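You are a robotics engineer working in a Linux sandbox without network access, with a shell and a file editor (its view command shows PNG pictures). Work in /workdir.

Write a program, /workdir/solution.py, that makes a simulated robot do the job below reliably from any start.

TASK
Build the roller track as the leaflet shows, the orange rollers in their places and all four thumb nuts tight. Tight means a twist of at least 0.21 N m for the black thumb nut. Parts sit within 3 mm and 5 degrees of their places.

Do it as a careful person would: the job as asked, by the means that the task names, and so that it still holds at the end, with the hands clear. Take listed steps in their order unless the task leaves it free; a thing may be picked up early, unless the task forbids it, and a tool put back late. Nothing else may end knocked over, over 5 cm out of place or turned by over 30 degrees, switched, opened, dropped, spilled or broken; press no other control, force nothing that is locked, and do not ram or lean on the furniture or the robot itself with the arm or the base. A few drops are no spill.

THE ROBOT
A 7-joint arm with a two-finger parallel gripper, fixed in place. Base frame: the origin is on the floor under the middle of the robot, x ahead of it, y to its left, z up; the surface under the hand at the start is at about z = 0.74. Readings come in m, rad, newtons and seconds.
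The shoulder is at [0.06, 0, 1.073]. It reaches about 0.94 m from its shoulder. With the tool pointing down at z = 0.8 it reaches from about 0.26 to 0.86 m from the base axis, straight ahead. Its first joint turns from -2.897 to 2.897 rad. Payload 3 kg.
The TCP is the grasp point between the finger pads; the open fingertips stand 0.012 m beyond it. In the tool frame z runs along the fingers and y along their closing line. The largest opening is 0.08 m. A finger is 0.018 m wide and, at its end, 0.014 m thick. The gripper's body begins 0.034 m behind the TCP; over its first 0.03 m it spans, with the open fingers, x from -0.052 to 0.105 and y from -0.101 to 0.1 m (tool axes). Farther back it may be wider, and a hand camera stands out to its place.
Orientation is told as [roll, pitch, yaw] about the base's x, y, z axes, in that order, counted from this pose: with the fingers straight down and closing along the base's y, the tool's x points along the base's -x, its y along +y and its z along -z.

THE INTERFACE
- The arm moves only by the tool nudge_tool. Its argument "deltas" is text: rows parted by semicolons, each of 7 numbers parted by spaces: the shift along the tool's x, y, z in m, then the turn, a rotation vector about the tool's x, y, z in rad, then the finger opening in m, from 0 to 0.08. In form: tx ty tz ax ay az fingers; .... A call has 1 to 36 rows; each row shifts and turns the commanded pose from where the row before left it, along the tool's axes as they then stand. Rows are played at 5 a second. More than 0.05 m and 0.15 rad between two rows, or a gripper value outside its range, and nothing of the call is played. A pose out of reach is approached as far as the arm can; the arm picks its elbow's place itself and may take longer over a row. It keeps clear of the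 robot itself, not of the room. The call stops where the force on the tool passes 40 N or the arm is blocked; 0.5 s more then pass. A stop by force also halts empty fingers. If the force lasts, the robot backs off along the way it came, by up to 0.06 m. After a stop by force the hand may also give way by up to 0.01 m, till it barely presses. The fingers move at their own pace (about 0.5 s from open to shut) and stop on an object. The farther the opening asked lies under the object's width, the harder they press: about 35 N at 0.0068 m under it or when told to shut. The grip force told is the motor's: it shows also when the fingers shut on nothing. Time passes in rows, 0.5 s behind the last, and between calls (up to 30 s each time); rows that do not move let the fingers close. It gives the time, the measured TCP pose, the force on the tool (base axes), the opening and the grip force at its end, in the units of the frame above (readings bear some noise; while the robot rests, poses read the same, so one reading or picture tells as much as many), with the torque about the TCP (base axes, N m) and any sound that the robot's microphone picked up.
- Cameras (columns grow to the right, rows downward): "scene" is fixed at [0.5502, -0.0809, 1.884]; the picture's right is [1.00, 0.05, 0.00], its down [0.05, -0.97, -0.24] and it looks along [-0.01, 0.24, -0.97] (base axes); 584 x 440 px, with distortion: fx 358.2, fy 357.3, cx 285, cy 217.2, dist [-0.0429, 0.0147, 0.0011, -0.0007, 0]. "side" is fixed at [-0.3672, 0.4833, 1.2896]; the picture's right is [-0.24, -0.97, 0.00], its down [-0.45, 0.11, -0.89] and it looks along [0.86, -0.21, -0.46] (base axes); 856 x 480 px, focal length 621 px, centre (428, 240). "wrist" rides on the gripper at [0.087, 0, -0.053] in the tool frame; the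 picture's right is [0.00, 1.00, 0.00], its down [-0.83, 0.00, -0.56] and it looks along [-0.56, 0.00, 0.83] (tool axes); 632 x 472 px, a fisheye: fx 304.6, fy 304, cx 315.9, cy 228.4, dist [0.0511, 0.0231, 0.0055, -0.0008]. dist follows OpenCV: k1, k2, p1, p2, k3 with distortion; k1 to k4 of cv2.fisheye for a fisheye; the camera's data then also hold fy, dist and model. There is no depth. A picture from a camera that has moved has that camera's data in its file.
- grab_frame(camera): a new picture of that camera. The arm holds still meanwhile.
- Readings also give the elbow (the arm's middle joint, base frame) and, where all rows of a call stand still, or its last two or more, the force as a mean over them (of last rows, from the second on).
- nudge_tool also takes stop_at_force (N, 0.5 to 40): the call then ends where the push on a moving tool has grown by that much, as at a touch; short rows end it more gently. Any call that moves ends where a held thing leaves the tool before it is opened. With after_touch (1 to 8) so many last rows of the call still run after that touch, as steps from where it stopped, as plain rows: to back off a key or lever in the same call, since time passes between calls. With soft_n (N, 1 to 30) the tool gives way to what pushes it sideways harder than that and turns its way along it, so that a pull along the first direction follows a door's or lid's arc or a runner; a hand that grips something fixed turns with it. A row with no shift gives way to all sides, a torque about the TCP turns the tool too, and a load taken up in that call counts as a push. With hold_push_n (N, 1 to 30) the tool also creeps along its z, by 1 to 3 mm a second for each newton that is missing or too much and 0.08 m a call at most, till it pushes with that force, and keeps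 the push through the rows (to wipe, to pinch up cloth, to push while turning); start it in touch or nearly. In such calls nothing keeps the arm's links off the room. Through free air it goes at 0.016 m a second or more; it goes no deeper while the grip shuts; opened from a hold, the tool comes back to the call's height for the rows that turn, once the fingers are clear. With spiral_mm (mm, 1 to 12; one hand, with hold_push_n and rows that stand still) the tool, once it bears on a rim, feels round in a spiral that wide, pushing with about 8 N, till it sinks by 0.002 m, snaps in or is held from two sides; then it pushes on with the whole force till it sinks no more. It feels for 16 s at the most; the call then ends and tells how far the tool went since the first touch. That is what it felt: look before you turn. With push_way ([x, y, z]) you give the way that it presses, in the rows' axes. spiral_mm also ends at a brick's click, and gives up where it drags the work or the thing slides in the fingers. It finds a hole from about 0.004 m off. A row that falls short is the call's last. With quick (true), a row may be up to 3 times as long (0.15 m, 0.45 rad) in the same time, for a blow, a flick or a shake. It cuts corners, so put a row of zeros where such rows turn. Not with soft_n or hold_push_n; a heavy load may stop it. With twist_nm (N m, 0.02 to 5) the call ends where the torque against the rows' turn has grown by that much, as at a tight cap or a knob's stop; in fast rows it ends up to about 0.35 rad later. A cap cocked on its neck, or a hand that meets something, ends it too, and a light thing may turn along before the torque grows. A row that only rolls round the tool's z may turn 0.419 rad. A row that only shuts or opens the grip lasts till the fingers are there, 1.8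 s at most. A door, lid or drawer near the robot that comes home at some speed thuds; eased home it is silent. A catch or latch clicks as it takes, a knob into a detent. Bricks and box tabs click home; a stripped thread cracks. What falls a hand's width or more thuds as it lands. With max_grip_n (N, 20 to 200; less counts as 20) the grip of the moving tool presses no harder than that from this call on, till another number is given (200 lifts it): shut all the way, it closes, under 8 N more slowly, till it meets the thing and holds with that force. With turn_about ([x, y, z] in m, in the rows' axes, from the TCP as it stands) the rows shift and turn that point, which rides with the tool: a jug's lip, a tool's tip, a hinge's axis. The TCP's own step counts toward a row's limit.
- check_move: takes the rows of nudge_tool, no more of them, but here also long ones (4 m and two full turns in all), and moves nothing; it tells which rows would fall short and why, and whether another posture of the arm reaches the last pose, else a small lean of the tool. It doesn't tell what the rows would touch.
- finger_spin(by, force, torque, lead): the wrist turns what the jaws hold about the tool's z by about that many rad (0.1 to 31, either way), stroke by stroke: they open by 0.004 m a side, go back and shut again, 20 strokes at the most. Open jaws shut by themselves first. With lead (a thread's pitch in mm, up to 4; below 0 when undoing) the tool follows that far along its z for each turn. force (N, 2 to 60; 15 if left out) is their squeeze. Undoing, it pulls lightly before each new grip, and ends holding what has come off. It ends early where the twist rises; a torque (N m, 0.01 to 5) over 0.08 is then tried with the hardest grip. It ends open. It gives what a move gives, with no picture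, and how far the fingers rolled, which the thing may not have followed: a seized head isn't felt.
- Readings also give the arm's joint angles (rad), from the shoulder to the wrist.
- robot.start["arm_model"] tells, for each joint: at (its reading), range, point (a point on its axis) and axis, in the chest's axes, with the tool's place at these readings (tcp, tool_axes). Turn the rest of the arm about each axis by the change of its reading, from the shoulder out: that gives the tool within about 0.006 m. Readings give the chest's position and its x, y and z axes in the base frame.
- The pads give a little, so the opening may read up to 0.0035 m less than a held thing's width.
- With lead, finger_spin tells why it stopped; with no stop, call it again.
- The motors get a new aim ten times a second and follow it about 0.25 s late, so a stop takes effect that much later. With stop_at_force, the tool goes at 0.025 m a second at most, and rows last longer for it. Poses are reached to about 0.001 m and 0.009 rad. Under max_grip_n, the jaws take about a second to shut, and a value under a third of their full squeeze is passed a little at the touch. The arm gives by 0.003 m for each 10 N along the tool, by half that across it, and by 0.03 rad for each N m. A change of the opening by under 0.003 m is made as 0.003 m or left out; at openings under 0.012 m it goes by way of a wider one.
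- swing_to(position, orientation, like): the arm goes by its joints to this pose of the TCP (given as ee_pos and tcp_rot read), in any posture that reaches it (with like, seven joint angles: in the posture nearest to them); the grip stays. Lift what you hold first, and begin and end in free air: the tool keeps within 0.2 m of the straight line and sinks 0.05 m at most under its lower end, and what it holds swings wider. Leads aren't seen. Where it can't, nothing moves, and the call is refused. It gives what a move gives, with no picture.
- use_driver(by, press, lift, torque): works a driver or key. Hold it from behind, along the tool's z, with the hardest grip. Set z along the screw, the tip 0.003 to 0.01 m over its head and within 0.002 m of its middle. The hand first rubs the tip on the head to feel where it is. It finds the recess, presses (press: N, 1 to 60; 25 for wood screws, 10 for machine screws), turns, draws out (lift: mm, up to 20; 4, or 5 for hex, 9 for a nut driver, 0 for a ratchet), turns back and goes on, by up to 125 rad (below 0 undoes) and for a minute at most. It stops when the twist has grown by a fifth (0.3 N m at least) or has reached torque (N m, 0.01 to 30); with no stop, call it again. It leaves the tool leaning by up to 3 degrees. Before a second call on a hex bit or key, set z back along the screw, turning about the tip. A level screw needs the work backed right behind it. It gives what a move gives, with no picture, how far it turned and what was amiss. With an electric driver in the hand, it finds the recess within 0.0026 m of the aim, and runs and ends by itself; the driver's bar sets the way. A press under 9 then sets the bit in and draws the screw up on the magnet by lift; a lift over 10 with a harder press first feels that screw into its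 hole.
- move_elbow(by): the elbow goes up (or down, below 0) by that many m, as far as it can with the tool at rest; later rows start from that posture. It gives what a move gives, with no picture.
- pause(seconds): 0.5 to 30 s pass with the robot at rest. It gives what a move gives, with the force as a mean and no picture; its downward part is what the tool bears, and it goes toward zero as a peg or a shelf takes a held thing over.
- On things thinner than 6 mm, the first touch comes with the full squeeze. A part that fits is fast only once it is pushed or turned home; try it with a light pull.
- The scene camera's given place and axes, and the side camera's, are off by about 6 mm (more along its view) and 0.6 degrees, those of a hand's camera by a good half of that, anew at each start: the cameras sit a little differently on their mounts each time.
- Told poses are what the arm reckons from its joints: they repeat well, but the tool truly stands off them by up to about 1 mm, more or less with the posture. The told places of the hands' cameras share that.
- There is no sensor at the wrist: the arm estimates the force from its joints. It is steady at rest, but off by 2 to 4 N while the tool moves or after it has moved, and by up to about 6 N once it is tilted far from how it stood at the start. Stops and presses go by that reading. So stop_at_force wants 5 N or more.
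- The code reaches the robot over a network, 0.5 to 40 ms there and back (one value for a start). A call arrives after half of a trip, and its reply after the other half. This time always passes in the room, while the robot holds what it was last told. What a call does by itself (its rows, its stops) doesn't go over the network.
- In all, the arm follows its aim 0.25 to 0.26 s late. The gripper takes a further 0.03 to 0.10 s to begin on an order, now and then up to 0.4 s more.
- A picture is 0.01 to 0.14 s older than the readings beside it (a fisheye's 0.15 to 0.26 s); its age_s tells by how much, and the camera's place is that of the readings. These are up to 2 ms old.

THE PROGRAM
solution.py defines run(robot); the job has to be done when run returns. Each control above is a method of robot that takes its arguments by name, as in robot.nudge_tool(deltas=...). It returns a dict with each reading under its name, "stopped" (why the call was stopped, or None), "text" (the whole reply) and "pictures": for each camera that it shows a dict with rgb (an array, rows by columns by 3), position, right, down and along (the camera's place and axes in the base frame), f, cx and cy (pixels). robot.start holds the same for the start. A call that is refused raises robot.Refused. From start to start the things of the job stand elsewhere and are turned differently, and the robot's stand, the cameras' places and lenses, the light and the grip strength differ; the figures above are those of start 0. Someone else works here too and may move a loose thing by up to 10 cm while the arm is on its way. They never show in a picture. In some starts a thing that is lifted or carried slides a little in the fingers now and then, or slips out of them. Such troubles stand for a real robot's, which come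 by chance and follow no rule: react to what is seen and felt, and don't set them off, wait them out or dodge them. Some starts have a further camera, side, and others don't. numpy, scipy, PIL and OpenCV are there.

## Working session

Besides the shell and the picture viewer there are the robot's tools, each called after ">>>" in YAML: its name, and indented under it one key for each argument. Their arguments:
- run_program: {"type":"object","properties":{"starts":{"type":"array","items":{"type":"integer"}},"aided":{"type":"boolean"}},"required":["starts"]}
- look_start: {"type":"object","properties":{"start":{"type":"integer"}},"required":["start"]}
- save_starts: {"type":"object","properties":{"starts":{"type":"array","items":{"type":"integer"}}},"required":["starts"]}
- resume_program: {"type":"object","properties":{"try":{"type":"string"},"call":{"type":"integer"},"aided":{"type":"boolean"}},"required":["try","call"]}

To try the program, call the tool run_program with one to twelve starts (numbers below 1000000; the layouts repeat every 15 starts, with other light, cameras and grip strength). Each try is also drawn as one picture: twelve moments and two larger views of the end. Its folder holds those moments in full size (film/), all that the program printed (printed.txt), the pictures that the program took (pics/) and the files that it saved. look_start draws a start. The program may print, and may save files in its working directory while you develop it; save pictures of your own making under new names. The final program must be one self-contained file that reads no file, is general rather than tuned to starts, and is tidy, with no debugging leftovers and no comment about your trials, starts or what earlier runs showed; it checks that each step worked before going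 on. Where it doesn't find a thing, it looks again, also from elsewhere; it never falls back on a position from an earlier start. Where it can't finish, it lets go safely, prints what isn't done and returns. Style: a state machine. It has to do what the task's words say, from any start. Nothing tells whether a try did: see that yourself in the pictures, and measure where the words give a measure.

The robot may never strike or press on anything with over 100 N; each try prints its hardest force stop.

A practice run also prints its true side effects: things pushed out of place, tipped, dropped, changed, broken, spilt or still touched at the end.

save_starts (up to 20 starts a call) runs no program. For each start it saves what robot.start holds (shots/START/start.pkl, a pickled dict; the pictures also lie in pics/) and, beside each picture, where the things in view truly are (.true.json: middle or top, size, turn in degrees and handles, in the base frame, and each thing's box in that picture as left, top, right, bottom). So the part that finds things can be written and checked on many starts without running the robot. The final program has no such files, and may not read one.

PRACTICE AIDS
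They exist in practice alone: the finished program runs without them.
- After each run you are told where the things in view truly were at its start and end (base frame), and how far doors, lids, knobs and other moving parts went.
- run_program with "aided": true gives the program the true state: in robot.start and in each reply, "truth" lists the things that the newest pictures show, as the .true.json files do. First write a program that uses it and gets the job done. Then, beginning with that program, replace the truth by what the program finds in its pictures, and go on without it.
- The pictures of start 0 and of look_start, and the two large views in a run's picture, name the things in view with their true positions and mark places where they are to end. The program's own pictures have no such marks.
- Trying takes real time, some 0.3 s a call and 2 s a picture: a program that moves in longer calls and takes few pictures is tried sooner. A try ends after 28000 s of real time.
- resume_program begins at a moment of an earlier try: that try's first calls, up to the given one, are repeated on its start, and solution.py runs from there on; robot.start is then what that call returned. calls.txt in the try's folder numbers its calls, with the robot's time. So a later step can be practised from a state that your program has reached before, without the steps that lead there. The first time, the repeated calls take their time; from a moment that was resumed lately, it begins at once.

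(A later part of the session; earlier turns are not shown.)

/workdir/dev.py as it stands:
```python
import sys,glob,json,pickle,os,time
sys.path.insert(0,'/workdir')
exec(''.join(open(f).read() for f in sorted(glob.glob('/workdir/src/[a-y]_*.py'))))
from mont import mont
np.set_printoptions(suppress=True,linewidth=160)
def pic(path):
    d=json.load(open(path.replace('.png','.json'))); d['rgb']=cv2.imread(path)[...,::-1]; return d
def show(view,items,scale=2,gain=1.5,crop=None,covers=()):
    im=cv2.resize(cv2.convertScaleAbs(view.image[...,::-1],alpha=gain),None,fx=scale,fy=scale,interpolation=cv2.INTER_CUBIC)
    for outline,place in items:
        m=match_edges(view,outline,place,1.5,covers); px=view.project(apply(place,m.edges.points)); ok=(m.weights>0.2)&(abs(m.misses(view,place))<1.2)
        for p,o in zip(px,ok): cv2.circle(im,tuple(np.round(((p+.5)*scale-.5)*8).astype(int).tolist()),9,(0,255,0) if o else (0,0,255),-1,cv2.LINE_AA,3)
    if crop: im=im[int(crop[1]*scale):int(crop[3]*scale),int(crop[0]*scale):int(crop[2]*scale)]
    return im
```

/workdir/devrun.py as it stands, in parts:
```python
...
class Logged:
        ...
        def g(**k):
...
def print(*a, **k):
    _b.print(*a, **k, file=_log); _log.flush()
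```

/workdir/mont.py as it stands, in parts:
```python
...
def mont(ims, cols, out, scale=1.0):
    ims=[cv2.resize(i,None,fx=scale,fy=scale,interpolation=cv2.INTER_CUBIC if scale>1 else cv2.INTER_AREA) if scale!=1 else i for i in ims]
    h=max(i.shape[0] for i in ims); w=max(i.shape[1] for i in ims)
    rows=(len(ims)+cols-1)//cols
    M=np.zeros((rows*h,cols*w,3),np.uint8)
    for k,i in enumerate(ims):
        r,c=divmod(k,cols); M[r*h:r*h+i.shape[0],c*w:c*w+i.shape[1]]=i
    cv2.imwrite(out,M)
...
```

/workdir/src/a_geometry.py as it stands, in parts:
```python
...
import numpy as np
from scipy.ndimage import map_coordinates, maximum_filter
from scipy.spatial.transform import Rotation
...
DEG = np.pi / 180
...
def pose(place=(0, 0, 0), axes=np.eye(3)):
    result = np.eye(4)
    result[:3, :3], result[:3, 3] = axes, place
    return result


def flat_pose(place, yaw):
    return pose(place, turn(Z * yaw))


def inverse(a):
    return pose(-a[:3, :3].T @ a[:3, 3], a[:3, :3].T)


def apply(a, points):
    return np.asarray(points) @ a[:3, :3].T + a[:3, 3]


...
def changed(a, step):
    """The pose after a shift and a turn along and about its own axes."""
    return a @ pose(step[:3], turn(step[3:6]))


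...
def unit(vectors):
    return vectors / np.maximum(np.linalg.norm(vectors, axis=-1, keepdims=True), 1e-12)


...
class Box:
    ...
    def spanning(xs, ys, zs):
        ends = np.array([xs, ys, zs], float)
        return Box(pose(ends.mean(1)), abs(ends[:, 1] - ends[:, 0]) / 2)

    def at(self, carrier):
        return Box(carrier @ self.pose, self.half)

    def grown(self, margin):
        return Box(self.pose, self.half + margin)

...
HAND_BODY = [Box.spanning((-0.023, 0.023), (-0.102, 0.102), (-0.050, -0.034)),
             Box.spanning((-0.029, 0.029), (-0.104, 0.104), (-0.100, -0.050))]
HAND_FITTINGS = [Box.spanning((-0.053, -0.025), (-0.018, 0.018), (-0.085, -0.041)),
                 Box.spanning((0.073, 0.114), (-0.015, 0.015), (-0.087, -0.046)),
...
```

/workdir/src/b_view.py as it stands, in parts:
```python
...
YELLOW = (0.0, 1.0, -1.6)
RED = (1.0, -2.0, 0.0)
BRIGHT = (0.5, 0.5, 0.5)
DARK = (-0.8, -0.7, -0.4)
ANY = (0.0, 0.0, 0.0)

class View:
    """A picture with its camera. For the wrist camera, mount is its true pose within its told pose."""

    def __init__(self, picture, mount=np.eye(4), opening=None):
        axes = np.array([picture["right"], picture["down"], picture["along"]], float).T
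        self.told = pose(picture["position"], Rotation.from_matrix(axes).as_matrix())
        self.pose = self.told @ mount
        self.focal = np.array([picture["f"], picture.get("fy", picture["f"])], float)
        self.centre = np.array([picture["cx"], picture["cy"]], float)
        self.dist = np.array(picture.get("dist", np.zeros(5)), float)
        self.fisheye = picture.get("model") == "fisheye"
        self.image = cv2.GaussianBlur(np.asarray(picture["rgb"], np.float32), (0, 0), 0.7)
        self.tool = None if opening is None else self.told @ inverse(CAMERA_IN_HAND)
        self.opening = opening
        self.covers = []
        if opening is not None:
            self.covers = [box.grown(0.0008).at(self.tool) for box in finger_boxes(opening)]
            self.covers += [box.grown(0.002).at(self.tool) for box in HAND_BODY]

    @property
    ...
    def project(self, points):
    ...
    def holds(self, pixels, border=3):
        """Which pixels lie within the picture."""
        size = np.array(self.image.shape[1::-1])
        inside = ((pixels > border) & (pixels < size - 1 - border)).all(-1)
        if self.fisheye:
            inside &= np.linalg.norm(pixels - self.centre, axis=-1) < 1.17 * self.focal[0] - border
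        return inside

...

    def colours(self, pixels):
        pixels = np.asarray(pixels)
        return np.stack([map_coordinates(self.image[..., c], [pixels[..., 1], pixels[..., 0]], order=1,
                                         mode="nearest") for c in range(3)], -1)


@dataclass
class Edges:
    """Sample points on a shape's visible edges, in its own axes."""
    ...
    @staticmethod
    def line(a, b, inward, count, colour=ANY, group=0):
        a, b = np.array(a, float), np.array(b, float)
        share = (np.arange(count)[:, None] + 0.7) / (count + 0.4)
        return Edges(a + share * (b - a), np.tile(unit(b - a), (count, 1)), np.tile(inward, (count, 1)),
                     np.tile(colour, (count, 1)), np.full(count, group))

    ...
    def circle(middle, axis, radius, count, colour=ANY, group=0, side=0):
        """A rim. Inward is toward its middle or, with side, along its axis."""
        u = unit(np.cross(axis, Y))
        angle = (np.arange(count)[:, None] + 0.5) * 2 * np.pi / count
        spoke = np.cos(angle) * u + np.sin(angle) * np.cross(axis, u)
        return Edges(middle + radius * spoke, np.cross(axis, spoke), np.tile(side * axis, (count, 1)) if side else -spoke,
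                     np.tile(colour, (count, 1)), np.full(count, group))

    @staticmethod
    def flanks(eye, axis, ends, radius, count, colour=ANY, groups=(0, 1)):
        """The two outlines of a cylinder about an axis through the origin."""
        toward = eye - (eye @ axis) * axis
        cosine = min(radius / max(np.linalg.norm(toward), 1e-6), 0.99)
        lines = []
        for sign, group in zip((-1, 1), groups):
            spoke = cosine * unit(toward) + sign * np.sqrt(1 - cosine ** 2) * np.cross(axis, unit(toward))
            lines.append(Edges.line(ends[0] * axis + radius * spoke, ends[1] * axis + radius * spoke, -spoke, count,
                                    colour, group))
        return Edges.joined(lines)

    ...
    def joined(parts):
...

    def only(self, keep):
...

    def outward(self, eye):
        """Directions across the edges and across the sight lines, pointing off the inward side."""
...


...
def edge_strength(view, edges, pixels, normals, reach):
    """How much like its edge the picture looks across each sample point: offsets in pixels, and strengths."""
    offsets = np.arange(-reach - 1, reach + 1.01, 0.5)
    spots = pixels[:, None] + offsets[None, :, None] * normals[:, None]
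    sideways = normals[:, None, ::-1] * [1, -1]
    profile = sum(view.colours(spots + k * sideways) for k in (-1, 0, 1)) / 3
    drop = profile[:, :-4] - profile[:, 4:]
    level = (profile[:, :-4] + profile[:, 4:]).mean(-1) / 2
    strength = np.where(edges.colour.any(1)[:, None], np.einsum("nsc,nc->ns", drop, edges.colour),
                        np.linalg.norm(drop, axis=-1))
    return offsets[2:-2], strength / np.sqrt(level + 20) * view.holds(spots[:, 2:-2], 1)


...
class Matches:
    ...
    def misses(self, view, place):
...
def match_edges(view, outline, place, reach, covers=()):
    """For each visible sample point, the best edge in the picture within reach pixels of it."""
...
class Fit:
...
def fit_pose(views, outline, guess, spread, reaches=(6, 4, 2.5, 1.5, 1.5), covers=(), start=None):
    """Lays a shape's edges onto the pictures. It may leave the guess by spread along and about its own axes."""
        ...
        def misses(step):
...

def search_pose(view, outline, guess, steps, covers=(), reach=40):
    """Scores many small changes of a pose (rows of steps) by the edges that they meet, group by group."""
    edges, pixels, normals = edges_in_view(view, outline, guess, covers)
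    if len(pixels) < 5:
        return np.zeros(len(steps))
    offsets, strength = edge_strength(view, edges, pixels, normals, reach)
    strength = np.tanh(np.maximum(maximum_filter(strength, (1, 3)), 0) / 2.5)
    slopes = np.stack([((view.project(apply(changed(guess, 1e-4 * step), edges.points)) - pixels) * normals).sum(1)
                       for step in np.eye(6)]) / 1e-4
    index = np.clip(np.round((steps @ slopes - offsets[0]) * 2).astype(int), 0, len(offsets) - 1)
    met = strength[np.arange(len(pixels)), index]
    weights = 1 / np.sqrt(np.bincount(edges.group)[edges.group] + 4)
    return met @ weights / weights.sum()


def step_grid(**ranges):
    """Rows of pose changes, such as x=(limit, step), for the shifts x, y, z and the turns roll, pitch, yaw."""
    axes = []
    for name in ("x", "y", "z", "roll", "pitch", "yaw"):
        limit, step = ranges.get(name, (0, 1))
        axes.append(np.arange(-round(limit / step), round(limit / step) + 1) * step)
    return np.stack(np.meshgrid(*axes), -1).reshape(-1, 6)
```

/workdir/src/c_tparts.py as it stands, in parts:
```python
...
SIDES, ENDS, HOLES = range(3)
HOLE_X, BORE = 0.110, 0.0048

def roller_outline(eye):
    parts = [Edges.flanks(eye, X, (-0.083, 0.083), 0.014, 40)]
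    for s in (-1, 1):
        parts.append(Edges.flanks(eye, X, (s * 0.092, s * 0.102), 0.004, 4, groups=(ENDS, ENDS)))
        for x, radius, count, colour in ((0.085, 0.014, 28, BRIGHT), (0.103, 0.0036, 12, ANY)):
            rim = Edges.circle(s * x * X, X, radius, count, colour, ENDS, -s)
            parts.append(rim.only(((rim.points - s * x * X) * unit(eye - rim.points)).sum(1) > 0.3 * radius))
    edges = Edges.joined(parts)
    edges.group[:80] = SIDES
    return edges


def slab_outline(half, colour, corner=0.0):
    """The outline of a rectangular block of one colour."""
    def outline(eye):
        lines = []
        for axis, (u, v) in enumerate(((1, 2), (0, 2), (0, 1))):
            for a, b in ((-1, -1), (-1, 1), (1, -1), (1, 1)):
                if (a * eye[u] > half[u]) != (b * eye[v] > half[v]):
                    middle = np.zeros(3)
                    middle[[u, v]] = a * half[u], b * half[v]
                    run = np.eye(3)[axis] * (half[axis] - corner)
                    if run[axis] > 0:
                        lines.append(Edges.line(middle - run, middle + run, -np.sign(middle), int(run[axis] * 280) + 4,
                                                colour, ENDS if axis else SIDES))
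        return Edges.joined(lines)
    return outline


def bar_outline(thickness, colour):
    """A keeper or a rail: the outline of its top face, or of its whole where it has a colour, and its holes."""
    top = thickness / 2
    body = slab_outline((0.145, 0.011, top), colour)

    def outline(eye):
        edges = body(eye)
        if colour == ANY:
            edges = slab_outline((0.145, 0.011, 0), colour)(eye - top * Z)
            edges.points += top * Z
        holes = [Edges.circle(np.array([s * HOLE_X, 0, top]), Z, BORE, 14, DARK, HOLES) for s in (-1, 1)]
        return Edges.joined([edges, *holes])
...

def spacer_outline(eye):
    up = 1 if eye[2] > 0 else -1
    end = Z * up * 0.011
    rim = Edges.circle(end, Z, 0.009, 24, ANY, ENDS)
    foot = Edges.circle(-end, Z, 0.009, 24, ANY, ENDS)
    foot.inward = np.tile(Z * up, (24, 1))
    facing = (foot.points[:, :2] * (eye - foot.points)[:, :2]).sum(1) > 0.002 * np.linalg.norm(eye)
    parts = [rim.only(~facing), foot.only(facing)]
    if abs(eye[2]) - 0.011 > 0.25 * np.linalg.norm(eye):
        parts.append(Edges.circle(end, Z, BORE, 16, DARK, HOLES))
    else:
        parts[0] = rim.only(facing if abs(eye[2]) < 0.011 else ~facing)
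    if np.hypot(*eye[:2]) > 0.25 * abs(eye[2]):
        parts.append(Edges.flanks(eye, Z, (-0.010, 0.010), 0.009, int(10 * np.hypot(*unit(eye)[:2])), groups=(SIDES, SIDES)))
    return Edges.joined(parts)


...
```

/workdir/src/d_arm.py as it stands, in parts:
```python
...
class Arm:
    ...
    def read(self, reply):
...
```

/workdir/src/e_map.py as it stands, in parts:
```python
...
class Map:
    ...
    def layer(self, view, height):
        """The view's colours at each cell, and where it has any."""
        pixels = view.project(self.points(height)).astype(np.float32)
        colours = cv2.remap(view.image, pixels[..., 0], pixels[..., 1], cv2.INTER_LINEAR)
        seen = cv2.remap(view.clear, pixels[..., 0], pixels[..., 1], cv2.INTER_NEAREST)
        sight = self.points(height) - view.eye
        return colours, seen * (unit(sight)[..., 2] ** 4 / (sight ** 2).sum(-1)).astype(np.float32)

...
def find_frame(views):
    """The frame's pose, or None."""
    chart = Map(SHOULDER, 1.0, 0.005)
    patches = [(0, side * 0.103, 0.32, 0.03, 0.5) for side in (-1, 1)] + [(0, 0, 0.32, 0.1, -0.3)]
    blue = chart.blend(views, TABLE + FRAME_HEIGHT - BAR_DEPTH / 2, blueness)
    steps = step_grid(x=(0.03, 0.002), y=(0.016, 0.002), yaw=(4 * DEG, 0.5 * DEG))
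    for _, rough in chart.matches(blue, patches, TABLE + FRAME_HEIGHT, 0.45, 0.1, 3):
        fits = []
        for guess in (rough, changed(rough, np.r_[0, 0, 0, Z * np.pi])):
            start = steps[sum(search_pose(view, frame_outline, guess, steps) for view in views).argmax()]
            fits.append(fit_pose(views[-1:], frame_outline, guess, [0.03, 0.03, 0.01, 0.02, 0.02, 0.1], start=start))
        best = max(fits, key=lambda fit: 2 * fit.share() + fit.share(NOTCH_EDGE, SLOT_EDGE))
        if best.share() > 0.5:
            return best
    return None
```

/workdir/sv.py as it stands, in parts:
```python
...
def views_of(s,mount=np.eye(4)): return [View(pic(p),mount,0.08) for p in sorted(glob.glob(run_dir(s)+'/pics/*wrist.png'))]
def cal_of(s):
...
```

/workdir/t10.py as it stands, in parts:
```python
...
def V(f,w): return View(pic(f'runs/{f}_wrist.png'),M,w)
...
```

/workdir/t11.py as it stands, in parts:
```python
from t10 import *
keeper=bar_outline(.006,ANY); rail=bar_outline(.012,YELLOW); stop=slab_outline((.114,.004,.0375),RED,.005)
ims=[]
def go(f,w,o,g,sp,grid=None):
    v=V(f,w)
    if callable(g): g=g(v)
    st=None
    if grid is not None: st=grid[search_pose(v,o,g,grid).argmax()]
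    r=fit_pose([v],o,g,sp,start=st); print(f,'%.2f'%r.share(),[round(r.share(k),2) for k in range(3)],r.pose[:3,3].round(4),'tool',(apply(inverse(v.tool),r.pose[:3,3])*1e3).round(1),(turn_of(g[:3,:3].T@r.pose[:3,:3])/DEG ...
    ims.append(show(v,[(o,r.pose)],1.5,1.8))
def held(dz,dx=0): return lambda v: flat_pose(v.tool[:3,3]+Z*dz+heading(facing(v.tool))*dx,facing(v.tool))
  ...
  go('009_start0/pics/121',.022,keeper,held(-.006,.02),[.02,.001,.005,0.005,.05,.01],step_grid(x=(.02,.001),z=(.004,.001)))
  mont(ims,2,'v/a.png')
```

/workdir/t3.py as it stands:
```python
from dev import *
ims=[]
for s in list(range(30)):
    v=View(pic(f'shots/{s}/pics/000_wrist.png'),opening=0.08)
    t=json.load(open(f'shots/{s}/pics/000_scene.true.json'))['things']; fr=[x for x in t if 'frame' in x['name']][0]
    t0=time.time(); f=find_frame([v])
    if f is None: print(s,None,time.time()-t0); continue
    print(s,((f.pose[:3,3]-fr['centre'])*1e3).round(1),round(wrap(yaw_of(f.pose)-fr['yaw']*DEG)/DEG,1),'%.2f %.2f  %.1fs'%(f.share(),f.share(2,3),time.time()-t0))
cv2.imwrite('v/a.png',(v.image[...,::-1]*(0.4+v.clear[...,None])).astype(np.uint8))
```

View /workdir/v/a.png

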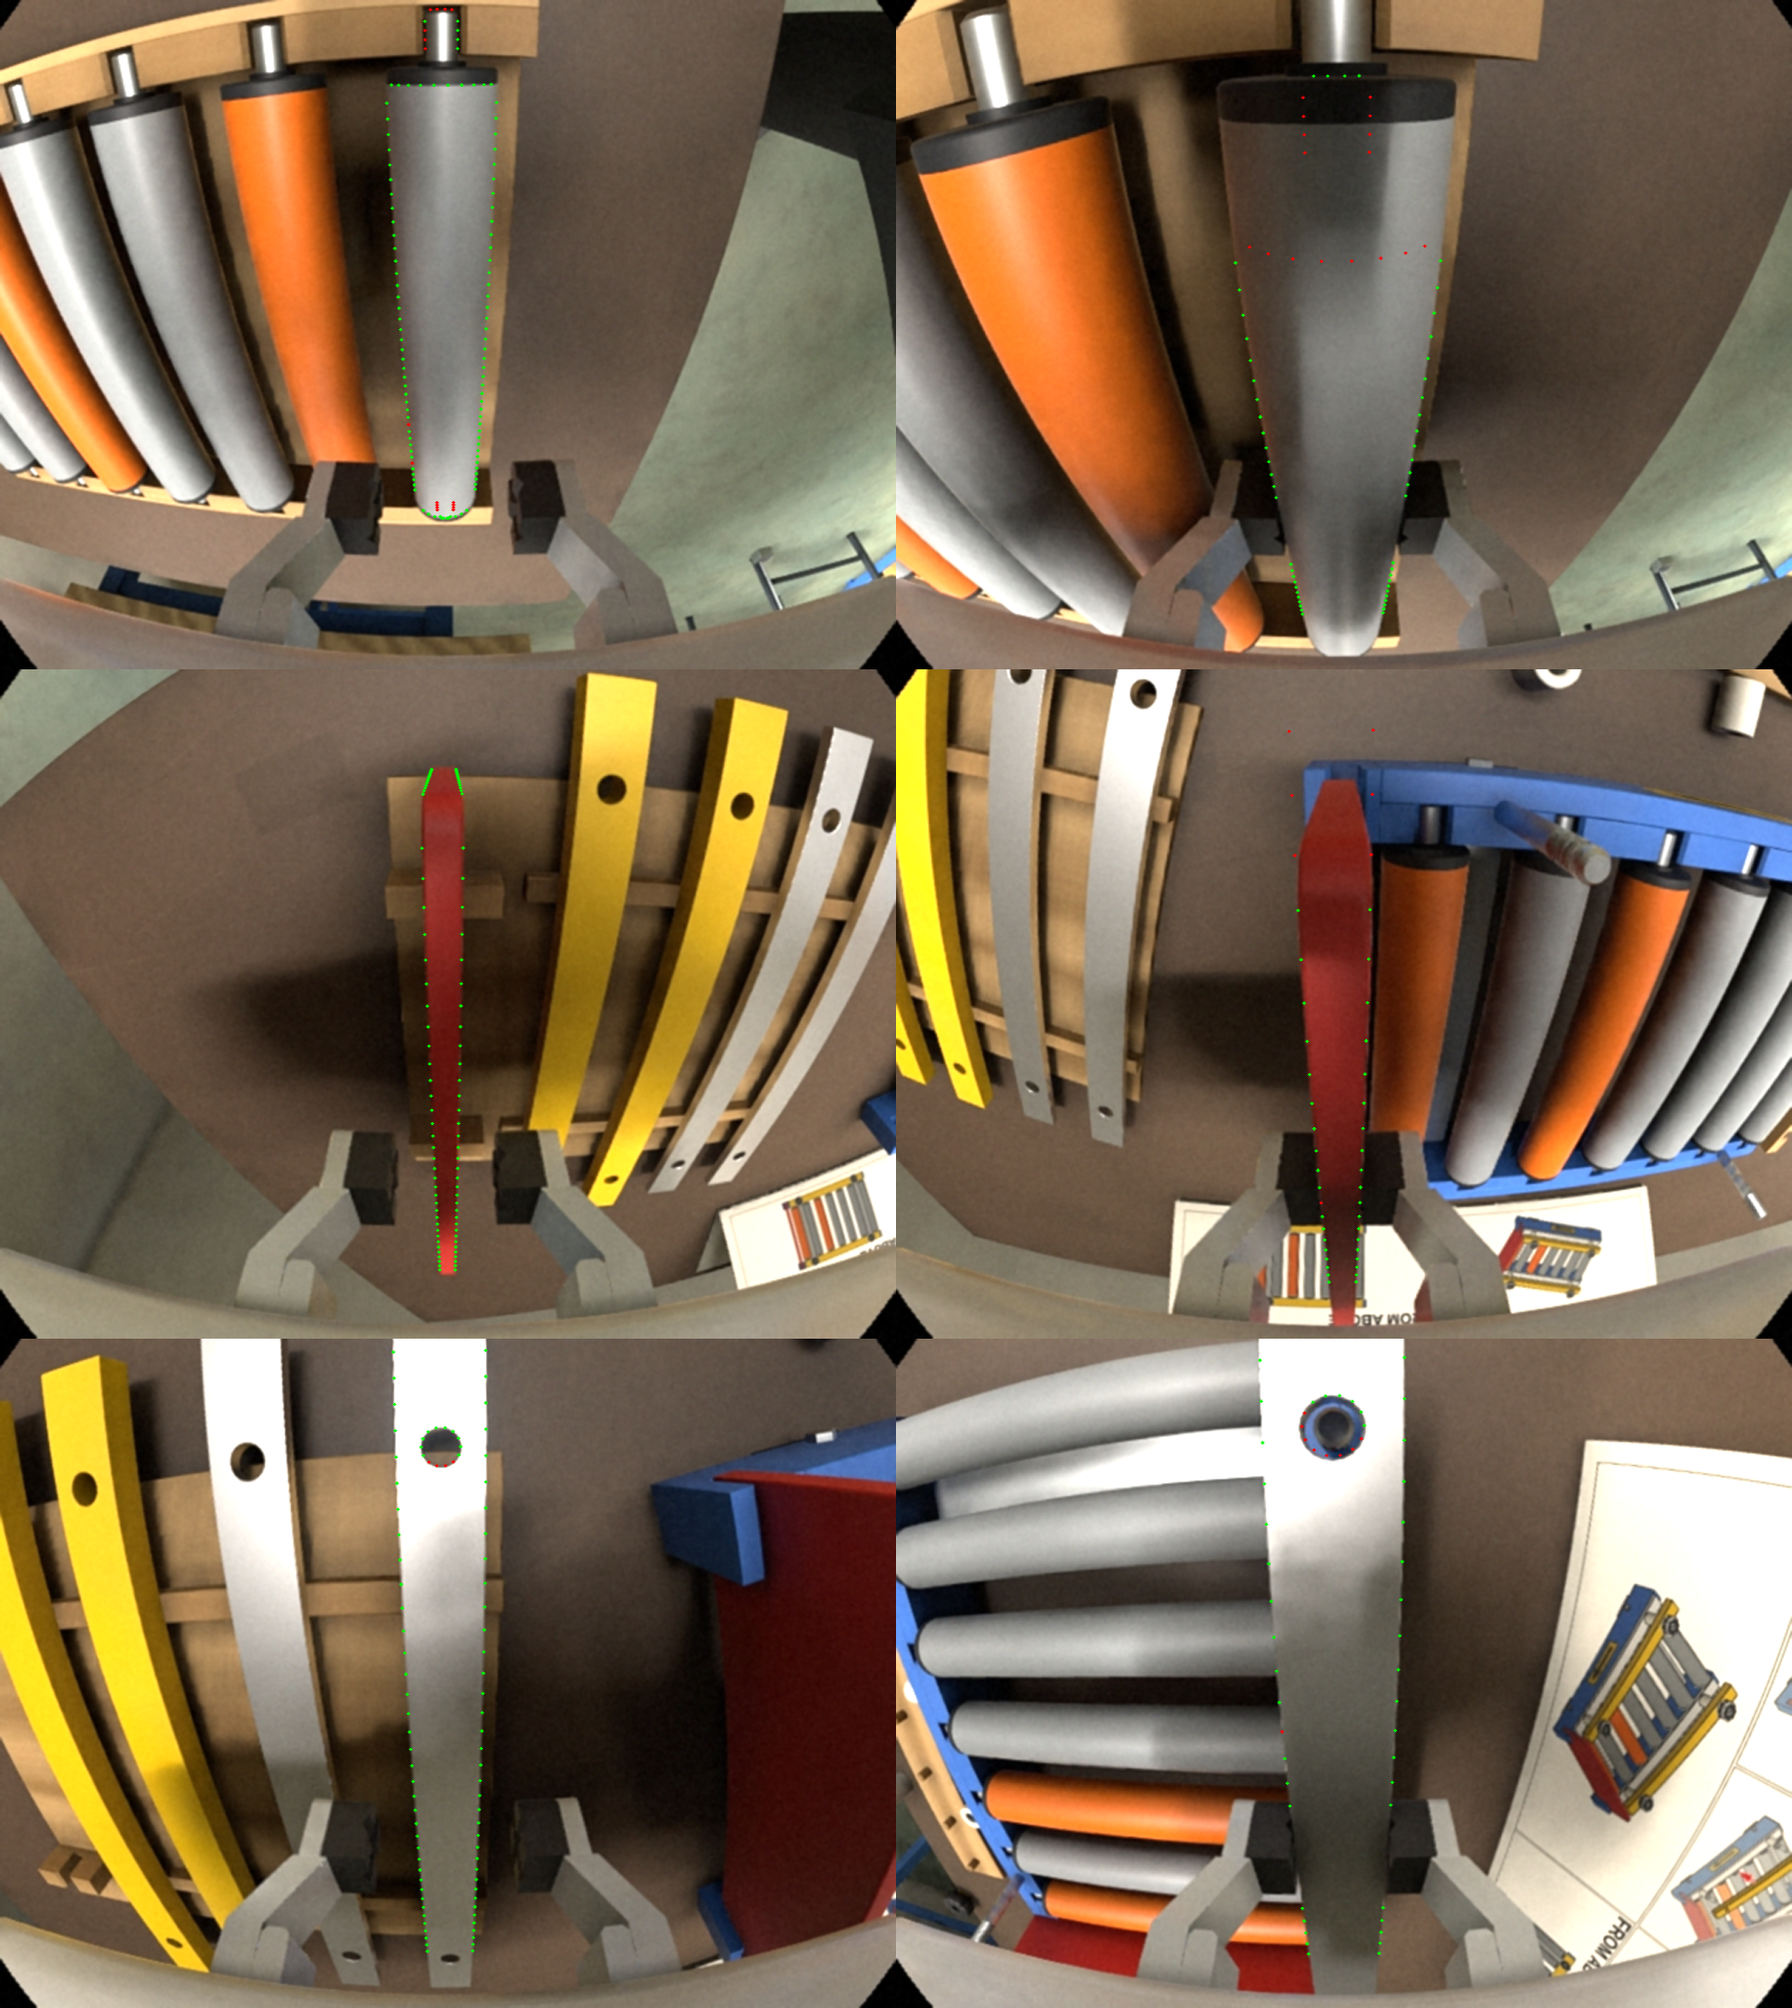

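```bash
cd /workdir && python3 - <<'E'
s=open('src/b_view.py').read()
a=s.index("def search_pose("); b=s.index("def step_grid(")
s=s[:a]+'''def search_pose(views, outline, guess, steps, margin=0.0007):
    """Of many changes of a pose (rows of steps), the one that meets the most edges, group by group."""
    turns = Rotation.from_rotvec(steps[:, 3:]).as_matrix()
    scores = np.zeros(len(steps))
    for view in views:
        eye = apply(inverse(guess), view.eye)
        edges = outline(eye)
        across = edges.outward(eye) * (margin + np.linalg.norm(edges.points - eye, axis=1)[:, None] / view.focal[0])
        inner, outer = (view.project(apply(guess, points @ turns.transpose(0, 2, 1) + steps[:, None, :3]))
                        for points in (edges.points - across, edges.points + across))
        met = np.tanh(np.maximum(contrast(view.colours(inner), view.colours(outer), edges.colour), 0) / 4)
        seen = sample(view.clear, inner) * sample(view.clear, outer)
        for group in np.unique(edges.group):
            among = seen * (edges.group == group)
            scores += (met * among).sum(1) / np.sqrt(among.sum(1) + 4)
    return steps[scores.argmax()]


'''+s[b:]
a=s.index("    def colours(self, pixels):"); b=s.index("@dataclass\nclass Edges")
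s=s[:a]+'''    def colours(self, pixels):
        return sample(self.image, pixels)


'''+s[b:]
s=s.replace('''class View:
    """A picture''','''def sample(image, pixels):
    """An image's values at a table of pixels."""
    if pixels.size == 0:
        return np.zeros(pixels.shape[:2] + image.shape[2:])
    return cv2.remap(image, np.ascontiguousarray(pixels, np.float32), None, cv2.INTER_LINEAR)


def contrast(inner, outer, colour):
    """How clearly the two sides of edges differ in the way that their colours ask for."""
    drop = inner - outer
    strength = np.where(colour.any(-1), (drop * colour).sum(-1), np.linalg.norm(drop, axis=-1))
    return strength / np.sqrt((inner + outer).mean(-1) / 2 + 20)


class View:
    """A picture''')
a=s.index("    drop = profile[:, :-4]"); b=s.index("@dataclass\nclass Matches")
s=s[:a]+'''    strength = contrast(profile[:, :-4], profile[:, 4:], edges.colour[:, None])
    return offsets[2:-2], strength * view.holds(spots[:, 2:-2], 1)


'''+s[b:]
s=s.replace("for name in (\"x\", \"y\", \"z\", \"roll\", \"pitch\", \"yaw\")","for name in (\"x\", \"y\", \"z\", \"roll\", \"pitch\", \"yaw\")")
open('src/b_view.py','w').write(s)
s=open('src/a_geometry.py').read()
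s=s.replace("from scipy.ndimage import map_coordinates, maximum_filter","from scipy.ndimage import maximum_filter")
open('src/a_geometry.py','w').write(s)

s=open('src/c_tparts.py').read()
a=s.index("def roller_outline"); b=s.index("def spacer_outline")
s=s[:a]+'''def roller_outline(eye):
    """The tube's flanks, and the lines where it meets its black caps."""
    parts = [Edges.flanks(eye, X, (-0.084, 0.084), 0.014, 40, ANY, SIDES)]
    for s in (-1, 1):
        rim = Edges.circle(s * 0.085 * X, X, 0.014, 32, BRIGHT, ENDS, -s)
        parts.append(rim.only((rim.points * [0, 1, 1] * unit(eye - rim.points)).sum(1) > 0.003))
    return Edges.joined(parts)


def plate_outline(profile, half_width, colour, eye):
    """The outline of a plate of one colour. Its profile is convex, and runs from x on toward z."""
    corners = np.insert(np.array(profile, float), 1, 0, axis=1)
    runs = np.roll(corners, -1, 0) - corners
    normals = unit(np.cross(Y, runs))
    facing = ((eye - corners) * normals).sum(1) > 0
    lines = []
    for k, (corner, run) in enumerate(zip(corners, runs)):
        if facing[k] != facing[k - 1]:
            lines.append(Edges.line(corner - 0.8 * half_width * Y, corner + 0.8 * half_width * Y,
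                                    -normals[k] - normals[k - 1], 8, colour, ENDS))
        for side in (-Y, Y):
            if facing[k] != (eye @ side > half_width):
                start = corner + half_width * side
                lines.append(Edges.line(start, start + run, -normals[k] - side, int(np.linalg.norm(run) * 140) + 1,
                                        colour, SIDES if abs(run[0]) > 0.1 else ENDS))
    return Edges.joined(lines)


def bar_holes(height):
    return [Edges.circle(np.array([s * HOLE_X, 0, height]), Z, BORE, 16, DARK, HOLES) for s in (-1, 1)]


def keeper_outline(eye):
    top = [(-0.145, 0.0029), (0.145, 0.0029), (0.145, 0.003), (-0.145, 0.003)]
    return Edges.joined([plate_outline(top, 0.011, ANY, eye), *bar_holes(0.003)])


def rail_outline(eye):
    profile = [(-0.145, -0.006), (0.145, -0.006), (0.145, 0.006), (-0.145, 0.006)]
    return Edges.joined([plate_outline(profile, 0.011, YELLOW, eye), *bar_holes(0.006)])


def stop_outline(eye, radius=0.014):
    arc = [(0.114 - radius * (1 - np.cos(a)), 0.0375 - radius * (1 - np.sin(a))) for a in np.linspace(0, np.pi / 2, 5)]
    return plate_outline([(-0.114, -0.0375), (0.114, -0.0375), *arc, *[(-x, z) for x, z in arc[::-1]]], 0.004, RED, eye)


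'''+s[b:]
s=s.replace("groups=(SIDES, SIDES)","ANY, SIDES")
open('src/c_tparts.py','w').write(s)
s=open('src/b_view.py').read()
s=s.replace("count, colour=ANY, groups=(0, 1)):","count, colour=ANY, group=0):").replace("for sign, group in zip((-1, 1), groups):","for sign in (-1, 1):")
open('src/b_view.py','w').write(s)

s=open('src/e_map.py').read()
s=s.replace('''        pixels = view.project(self.points(height)).astype(np.float32)
        colours = cv2.remap(view.image, pixels[..., 0], pixels[..., 1], cv2.INTER_LINEAR)
        seen = cv2.remap(view.clear, pixels[..., 0], pixels[..., 1], cv2.INTER_NEAREST)
        sight = self.points(height) - view.eye
        return colours, seen *''','''        pixels = view.project(self.points(height))
        sight = self.points(height) - view.eye
        return view.colours(pixels), sample(view.clear, pixels) *''')
s=s.replace('''    steps = step_grid(x=(0.03, 0.002), y=(0.016, 0.002), yaw=(4 * DEG, 0.5 * DEG))
''','''    steps = step_grid(x=(0.027, 0.003), y=(0.012, 0.004), yaw=(3 * DEG, 1.5 * DEG))
''')
s=s.replace("start = steps[sum(search_pose(view, frame_outline, guess, steps) for view in views).argmax()]","start = search_pose(views, frame_outline, guess, steps, 0.0015)")
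open('src/e_map.py','w').write(s)
s=open('t11.py').read()
s=s.replace("keeper=bar_outline(.006,ANY); rail=bar_outline(.012,YELLOW); stop=slab_outline((.114,.004,.0375),RED,.005)","keeper=keeper_outline; rail=rail_outline; stop=stop_outline")
s=s.replace("st=grid[search_pose(v,o,g,grid).argmax()]","st=search_pose([v],o,g,grid)").replace("show(v,[(o,r.pose)],1.5,1.8)","show(v,[(o,r.pose)],2,1.8,(216,0,416,472))").replace("mont(ims,2,","mont(ims,6,")
open('t11.py','w').write(s)
E
python3 - <<'E'
import re
s=open('/workdir/src/c_tparts.py').read()
print(s.count('np.cross(Y, runs)'))
import numpy as np
print(np.cross([0,1,0],[1,0,0]))
E
python3 t11.py; python3 t3.py | awk '{printf "%s | ", $0} NR%3==0{print ""}'; python3 t11.py >/dev/null
```

```text
1
[ 0  0 -1]
007_start0/pics/003 0.97 [0.96, 1.0, 0.0] [0.2483 0.4364 0.7661] tool [-0.9 -0.6 63.7] [ 0.   0.1 -0.4] [0.1 0.1 0.3 0.  4.2 1.2]
007_start0/pics/008 1.00 [1.0, 1.0, 0.0] [0.2474 0.4359 0.7669] tool [-1.1  0.1  1.1] [ 0.  -0.1 -0.2] [0.1 0.1 0.2 0.  3.8 1. ]
009_start0/pics/098 1.00 [1.0, 1.0, 0.0] [ 0.8535 -0.0745  0.7853] tool [-37.   -0.1  65.7] [-0.  -0.4 -0. ] [0.2 0.1 0.5 2.8 5.9 0.9]
009_start0/pics/105 0.57 [0.97, 0.18, 0.0] [0.7029 0.1992 0.8319] tool [-30.3  -0.1  28.9] [ 0.   0.  -0.1] [ 0.4  0.2  1.1  4.9 14.4  1.3]
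009_start0/pics/113 0.95 [1.0, 0.0, 0.75] [0.7578 0.1046 0.7576] tool [-30.7   0.3  41.1] [ 0.  -0.3 -0. ] [ 0.2  0.1  0.6 10.   6.4  0.8]
009_start0/pics/121 0.78 [0.96, 0.0, 0.38] [0.6567 0.385  0.8533] tool [-23.3   0.2   1.3] [-0.  -0.   0.3] [0.2 0.1 0.7 5.  8.3 1.3]
0 [ 1.9 -0.9 -3.9] 0.8 1.00 1.00  3.5s | 1 [  4.8   0.1 -13.5] -0.6 0.94 0.98  3.7s | 2 [ 8.5 -2.  -6.9] 0.2 1.00 1.00  3.6s | 
3 [ 0.2  0.3 -9.1] -0.0 0.99 1.00  3.6s | 4 [  2.5  -2.4 -13.2] 0.5 0.90 1.00  3.8s | 5 [-3.5 -0.4 -5.5] 0.4 0.95 1.00  3.8s | 
6 [-2.7 -6.  -6.1] -0.1 1.00 0.98  4.1s | 7 [ 0.8 -2.8 -3. ] -0.8 1.00 1.00  4.0s | 8 [-3.5  5.3 -1.3] 0.3 0.99 1.00  3.7s | 
9 [ 0.2 -5.6 -5.6] 0.0 0.99 1.00  3.9s | 10 [ -1.4  -5.3 -12.8] 0.0 0.96 0.94  3.9s | 11 [ 1.1 -0.9 -0.2] -0.4 0.99 0.96  3.6s | 
12 [-1.3  2.3 -3.8] 0.5 0.99 1.00  3.7s | 13 [-7.7 -0.7 -4.2] -0.1 1.00 1.00  3.8s | 14 [ 0.8  0.9 -7.9] -0.4 0.93 0.98  3.7s | 
15 [ 2.3  2.9 -2.6] -0.0 0.90 1.00  3.7s | 16 [-5.4  0.5 -3.2] -0.4 0.98 0.87  4.5s | 17 [-2.8  1.  -8. ] 0.0 0.96 1.00  4.0s | 
18 [-1.5  4.  -9.2] -0.2 0.99 0.97  3.7s | 19 [-2.6  0.6 -3.3] 0.3 0.99 1.00  3.9s | 20 [ 2.2 -2.4 -6.7] -0.6 1.00 1.00  3.9s | 
21 [ 2.5  0.2 -8.6] -0.0 1.00 1.00  3.9s | 22 [ -0.2   0.9 -10.8] 0.8 0.99 1.00  3.9s | 23 [ 2.9 -4.  -6.8] 0.4 0.94 1.00  4.2s | 
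24 [-7.  -1.4 -3.8] 0.1 1.00 1.00  4.2s | 25 [ 4.  -4.3 -9.1] -0.4 0.99 0.96  3.9s | 26 [ 7.5 -1.3 -6.7] -0.6 0.99 1.00  3.9s | 
27 [-0.2  6.6 -5.8] 0.5 1.00 1.00  3.8s | 28 [-1.1  1.4  0.6] 0.2 0.92 0.95  3.6s | 29 [-0.7 -2.4 -4.8] -1.4 0.95 1.00  3.5s | 
```

View /workdir/v/a.png

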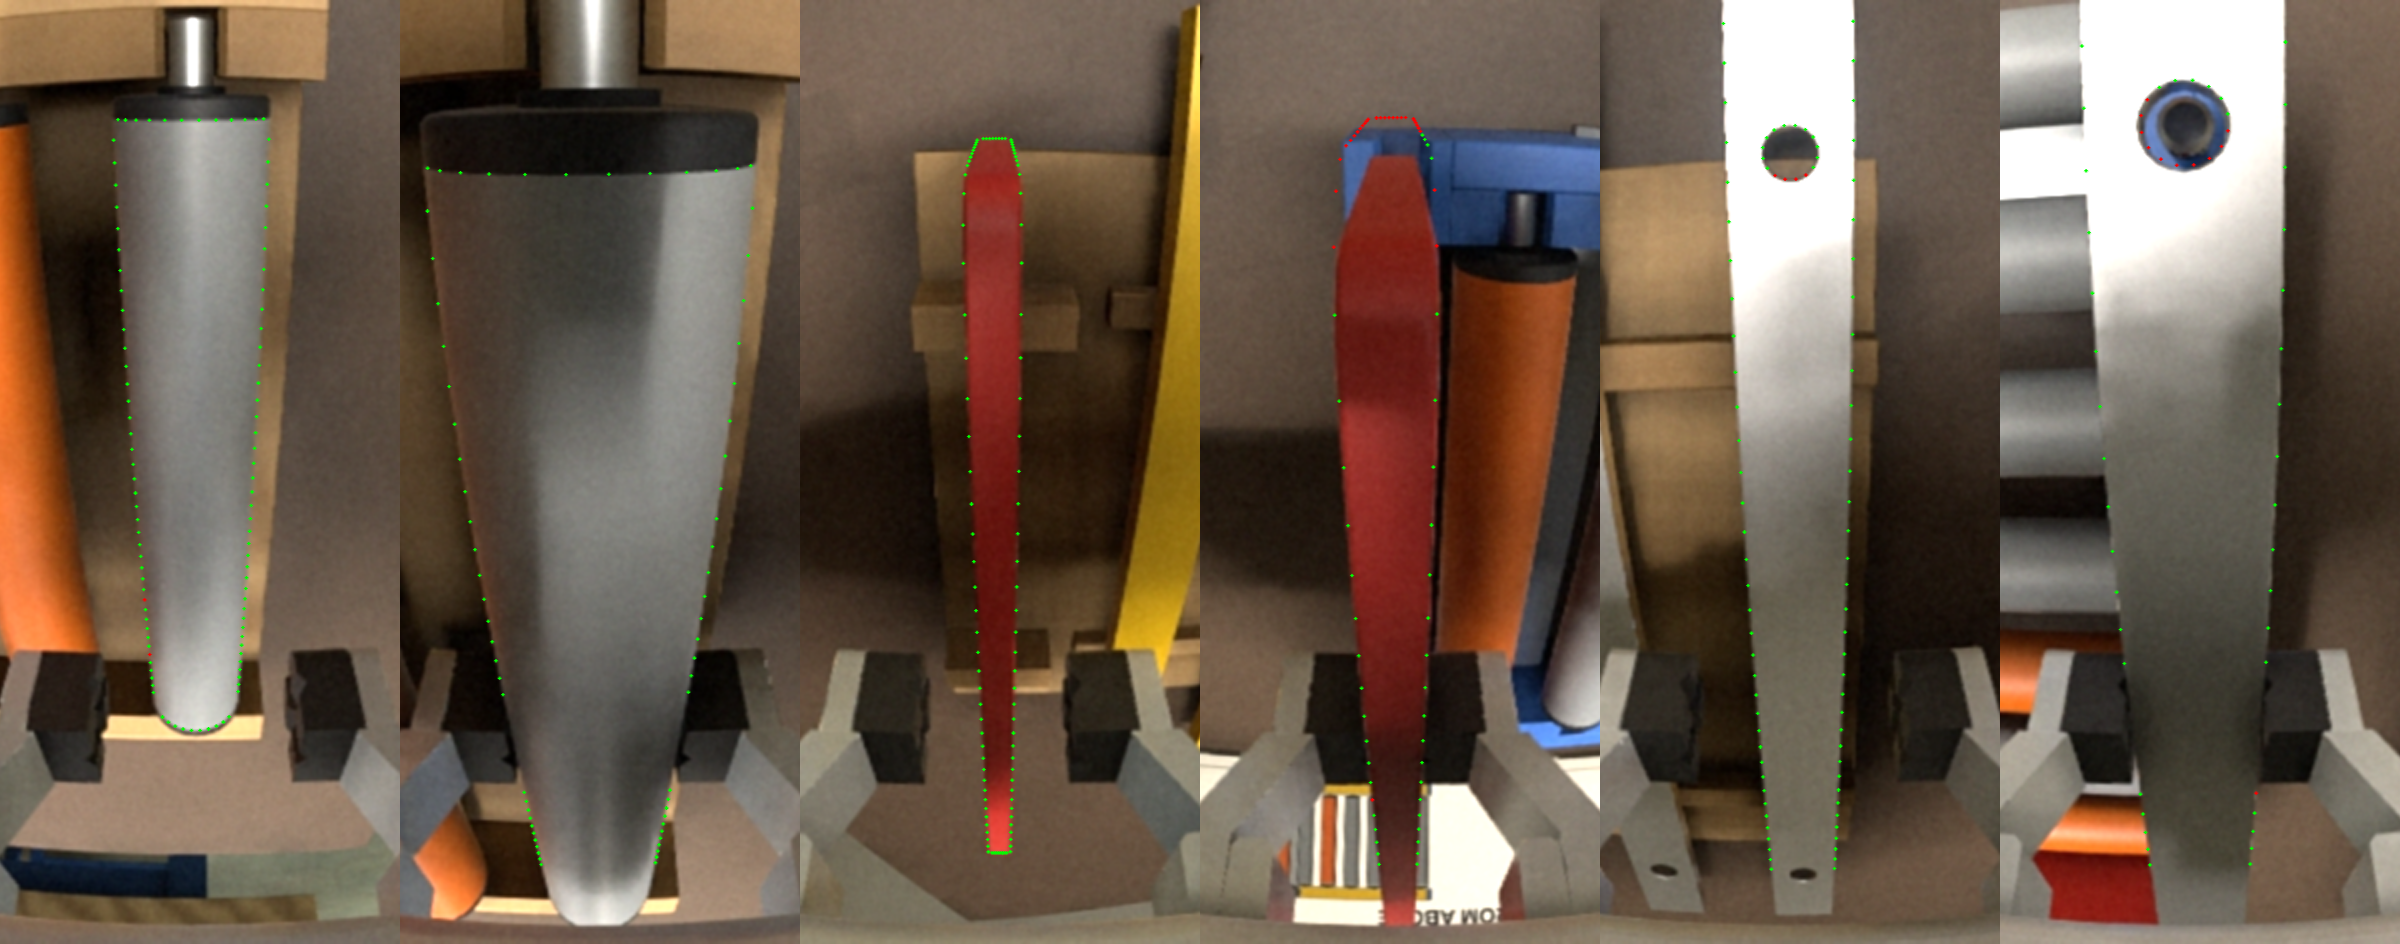

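```bash
cd /workdir && python3 - <<'E'
s=open('src/b_view.py').read()
a=s.index("def search_pose("); b=s.index("def step_grid(")
s=s[:a]+'''def edges_met(view, outline, guess, steps, margin):
    """For each of many small changes of a pose (rows of steps), how many edges it meets, group by group."""
    eye = apply(inverse(changed(guess, steps.mean(0))), view.eye)
    edges = outline(eye)
    across = edges.outward(eye) * (margin + np.linalg.norm(edges.points - eye, axis=1)[:, None] / view.focal[0])
    turns = Rotation.from_rotvec(-steps[:, 3:]).as_matrix()
    inner, outer = (view.project(apply(guess, points @ turns + steps[:, None, :3]))
                    for points in (edges.points - across, edges.points + across))
    met = np.tanh(np.maximum(contrast(view.colours(inner), view.colours(outer), edges.colour), 0) / 4)
    seen = sample(view.clear, inner) * sample(view.clear, outer)
    groups = [seen * (edges.group == group) for group in np.unique(edges.group)]
    return sum((met * among).sum(1) / np.sqrt(among.sum(1) + 4) for among in groups)


def search_pose(views, outline, guess, steps, margin=0.0007):
    """The change of a pose, among the rows of steps, that meets the most edges."""
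    scores = [sum(edges_met(view, outline, guess, some, margin) for view in views) for some in np.array_split(steps, 7)]
    return steps[np.concatenate(scores).argmax()]


'''+s[b:]
s=s.replace("return np.stack(np.meshgrid(*axes), -1).reshape(-1, 6)","return np.stack(np.meshgrid(*axes, indexing=\"ij\"), -1).reshape(-1, 6)")
s=s.replace('''            self.covers += [box.grown(0.002).at(self.tool) for box in HAND_BODY]
''','''            self.covers.append(PALM.at(self.tool))
''')
open('src/b_view.py','w').write(s)
s=open('src/a_geometry.py').read()
s=s.replace("HAND_FITTINGS =","PALM = Box.spanning((-0.023, 0.020), (-0.104, 0.104), (-0.100, -0.035))\nHAND_FITTINGS =")
open('src/a_geometry.py','w').write(s)
E
cat > t12.py <<'E'
from t11 import *
import sv
ims=[]
for s in (0,1,8):
    M_,G_=cal_of(s); v=views_of(s,M_)[3]
    c=v.clear; e=(c!=cv2.erode(c,np.ones((3,3)))); im=cv2.convertScaleAbs(v.image[...,::-1],alpha=1.5); im[e]=(0,255,0); ims.append(im[280:])
mont(ims,1,'v/a.png',2)
def scan(f,w,mk,vals,g,sp,grid=None):
    v=V(f,w)
    if callable(g): g=g(v)
    st=search_pose([v],mk(vals[len(vals)//2]),g,grid) if grid is not None else None
    o=[]
    for x in vals:
        r=fit_pose([v],mk(x),g,sp,start=st); m=match_edges(v,mk(x),r.pose,2); k=m.edges.group>0
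        o.append('%.1f:%.2f(%.1f)'%(x,(m.weights*np.exp(-m.misses(v,r.pose)**2))[k].mean(),r.pose[2,3]*1e3))
    print(f,*o)
import dev
def kb(r,o=keeper_outline):
    def f(eye): dev.BORE=r*1e-3; return o(eye)
    return f
R=[4.6,4.8,5,5.2,5.4]
scan('009_start0/pics/113',.04,kb,R,flat_pose([.757,.104,.757],28*DEG),[.005,.005,.002,0.01,.01,.03])
scan('009_start0/pics/121',.022,kb,R,held(-.006,.02),[.02,.001,.005,0.005,.05,.01],step_grid(x=(.02,.001),z=(.006,.001)))
scan('009_start0/pics/137',.022,kb,R,held(-.006,.02),[.02,.001,.005,0.005,.05,.01],step_grid(x=(.02,.001),z=(.006,.001)))
scan('009_start0/pics/113',.04,lambda r:kb(r,rail_outline),R,flat_pose([.804,.016,.76],28*DEG),[.005,.005,.002,0.01,.01,.03])
sb=lambda r:(lambda eye:stop_outline(eye,r*1e-3))
scan('009_start0/pics/105',.008,sb,[8,10,12,14,16],held(-.03,.035),[.02,.001,.005,0.005,.05,.01],step_grid(x=(.03,.001),z=(.01,.001)))
scan('009_start0/pics/098',.03,sb,[8,10,12,14,16],flat_pose([.852,-.075,.7835],28*DEG),[.005,.005,.002,0.01,.01,.03])
scan('009_start0/pics/113',.04,sb,[8,10,12,14,16],G@flat_pose([.149,0,.0095],np.pi/2),[.005,.005,.002,0.01,.01,.03])
scan('009_start0/pics/155',.04,sb,[8,10,12,14,16],G@flat_pose([.149,0,.0095],np.pi/2),[.005,.005,.002,0.01,.01,.03])
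E
python3 t12.py
```

```text
009_start0/pics/113 4.6:0.67(757.4) 4.8:0.70(757.5) 5.0:0.82(757.5) 5.2:0.69(757.4) 5.4:0.44(757.6)
009_start0/pics/121 4.6:0.27(853.0) 4.8:0.35(853.2) 5.0:0.71(853.1) 5.2:0.84(853.2) 5.4:0.45(853.1)
009_start0/pics/137 4.6:0.29(852.9) 4.8:0.34(852.9) 5.0:0.73(852.9) 5.2:0.95(852.9) 5.4:0.47(852.8)
009_start0/pics/113 4.6:0.80(759.7) 4.8:0.86(759.6) 5.0:0.75(759.6) 5.2:0.65(759.5) 5.4:0.58(759.5)
009_start0/pics/105 8.0:0.90(832.1) 10.0:0.88(832.3) 12.0:0.81(832.3) 14.0:0.79(832.3) 16.0:0.78(832.4)
009_start0/pics/098 8.0:0.97(783.9) 10.0:0.96(784.4) 12.0:0.95(784.8) 14.0:0.94(785.3) 16.0:0.93(785.7)
009_start0/pics/113 8.0:0.37(794.9) 10.0:0.41(794.9) 12.0:0.37(794.9) 14.0:0.37(794.9) 16.0:0.40(794.9)
009_start0/pics/155 8.0:0.64(794.7) 10.0:0.63(795.2) 12.0:0.58(795.5) 14.0:0.48(795.6) 16.0:0.40(795.3)
```

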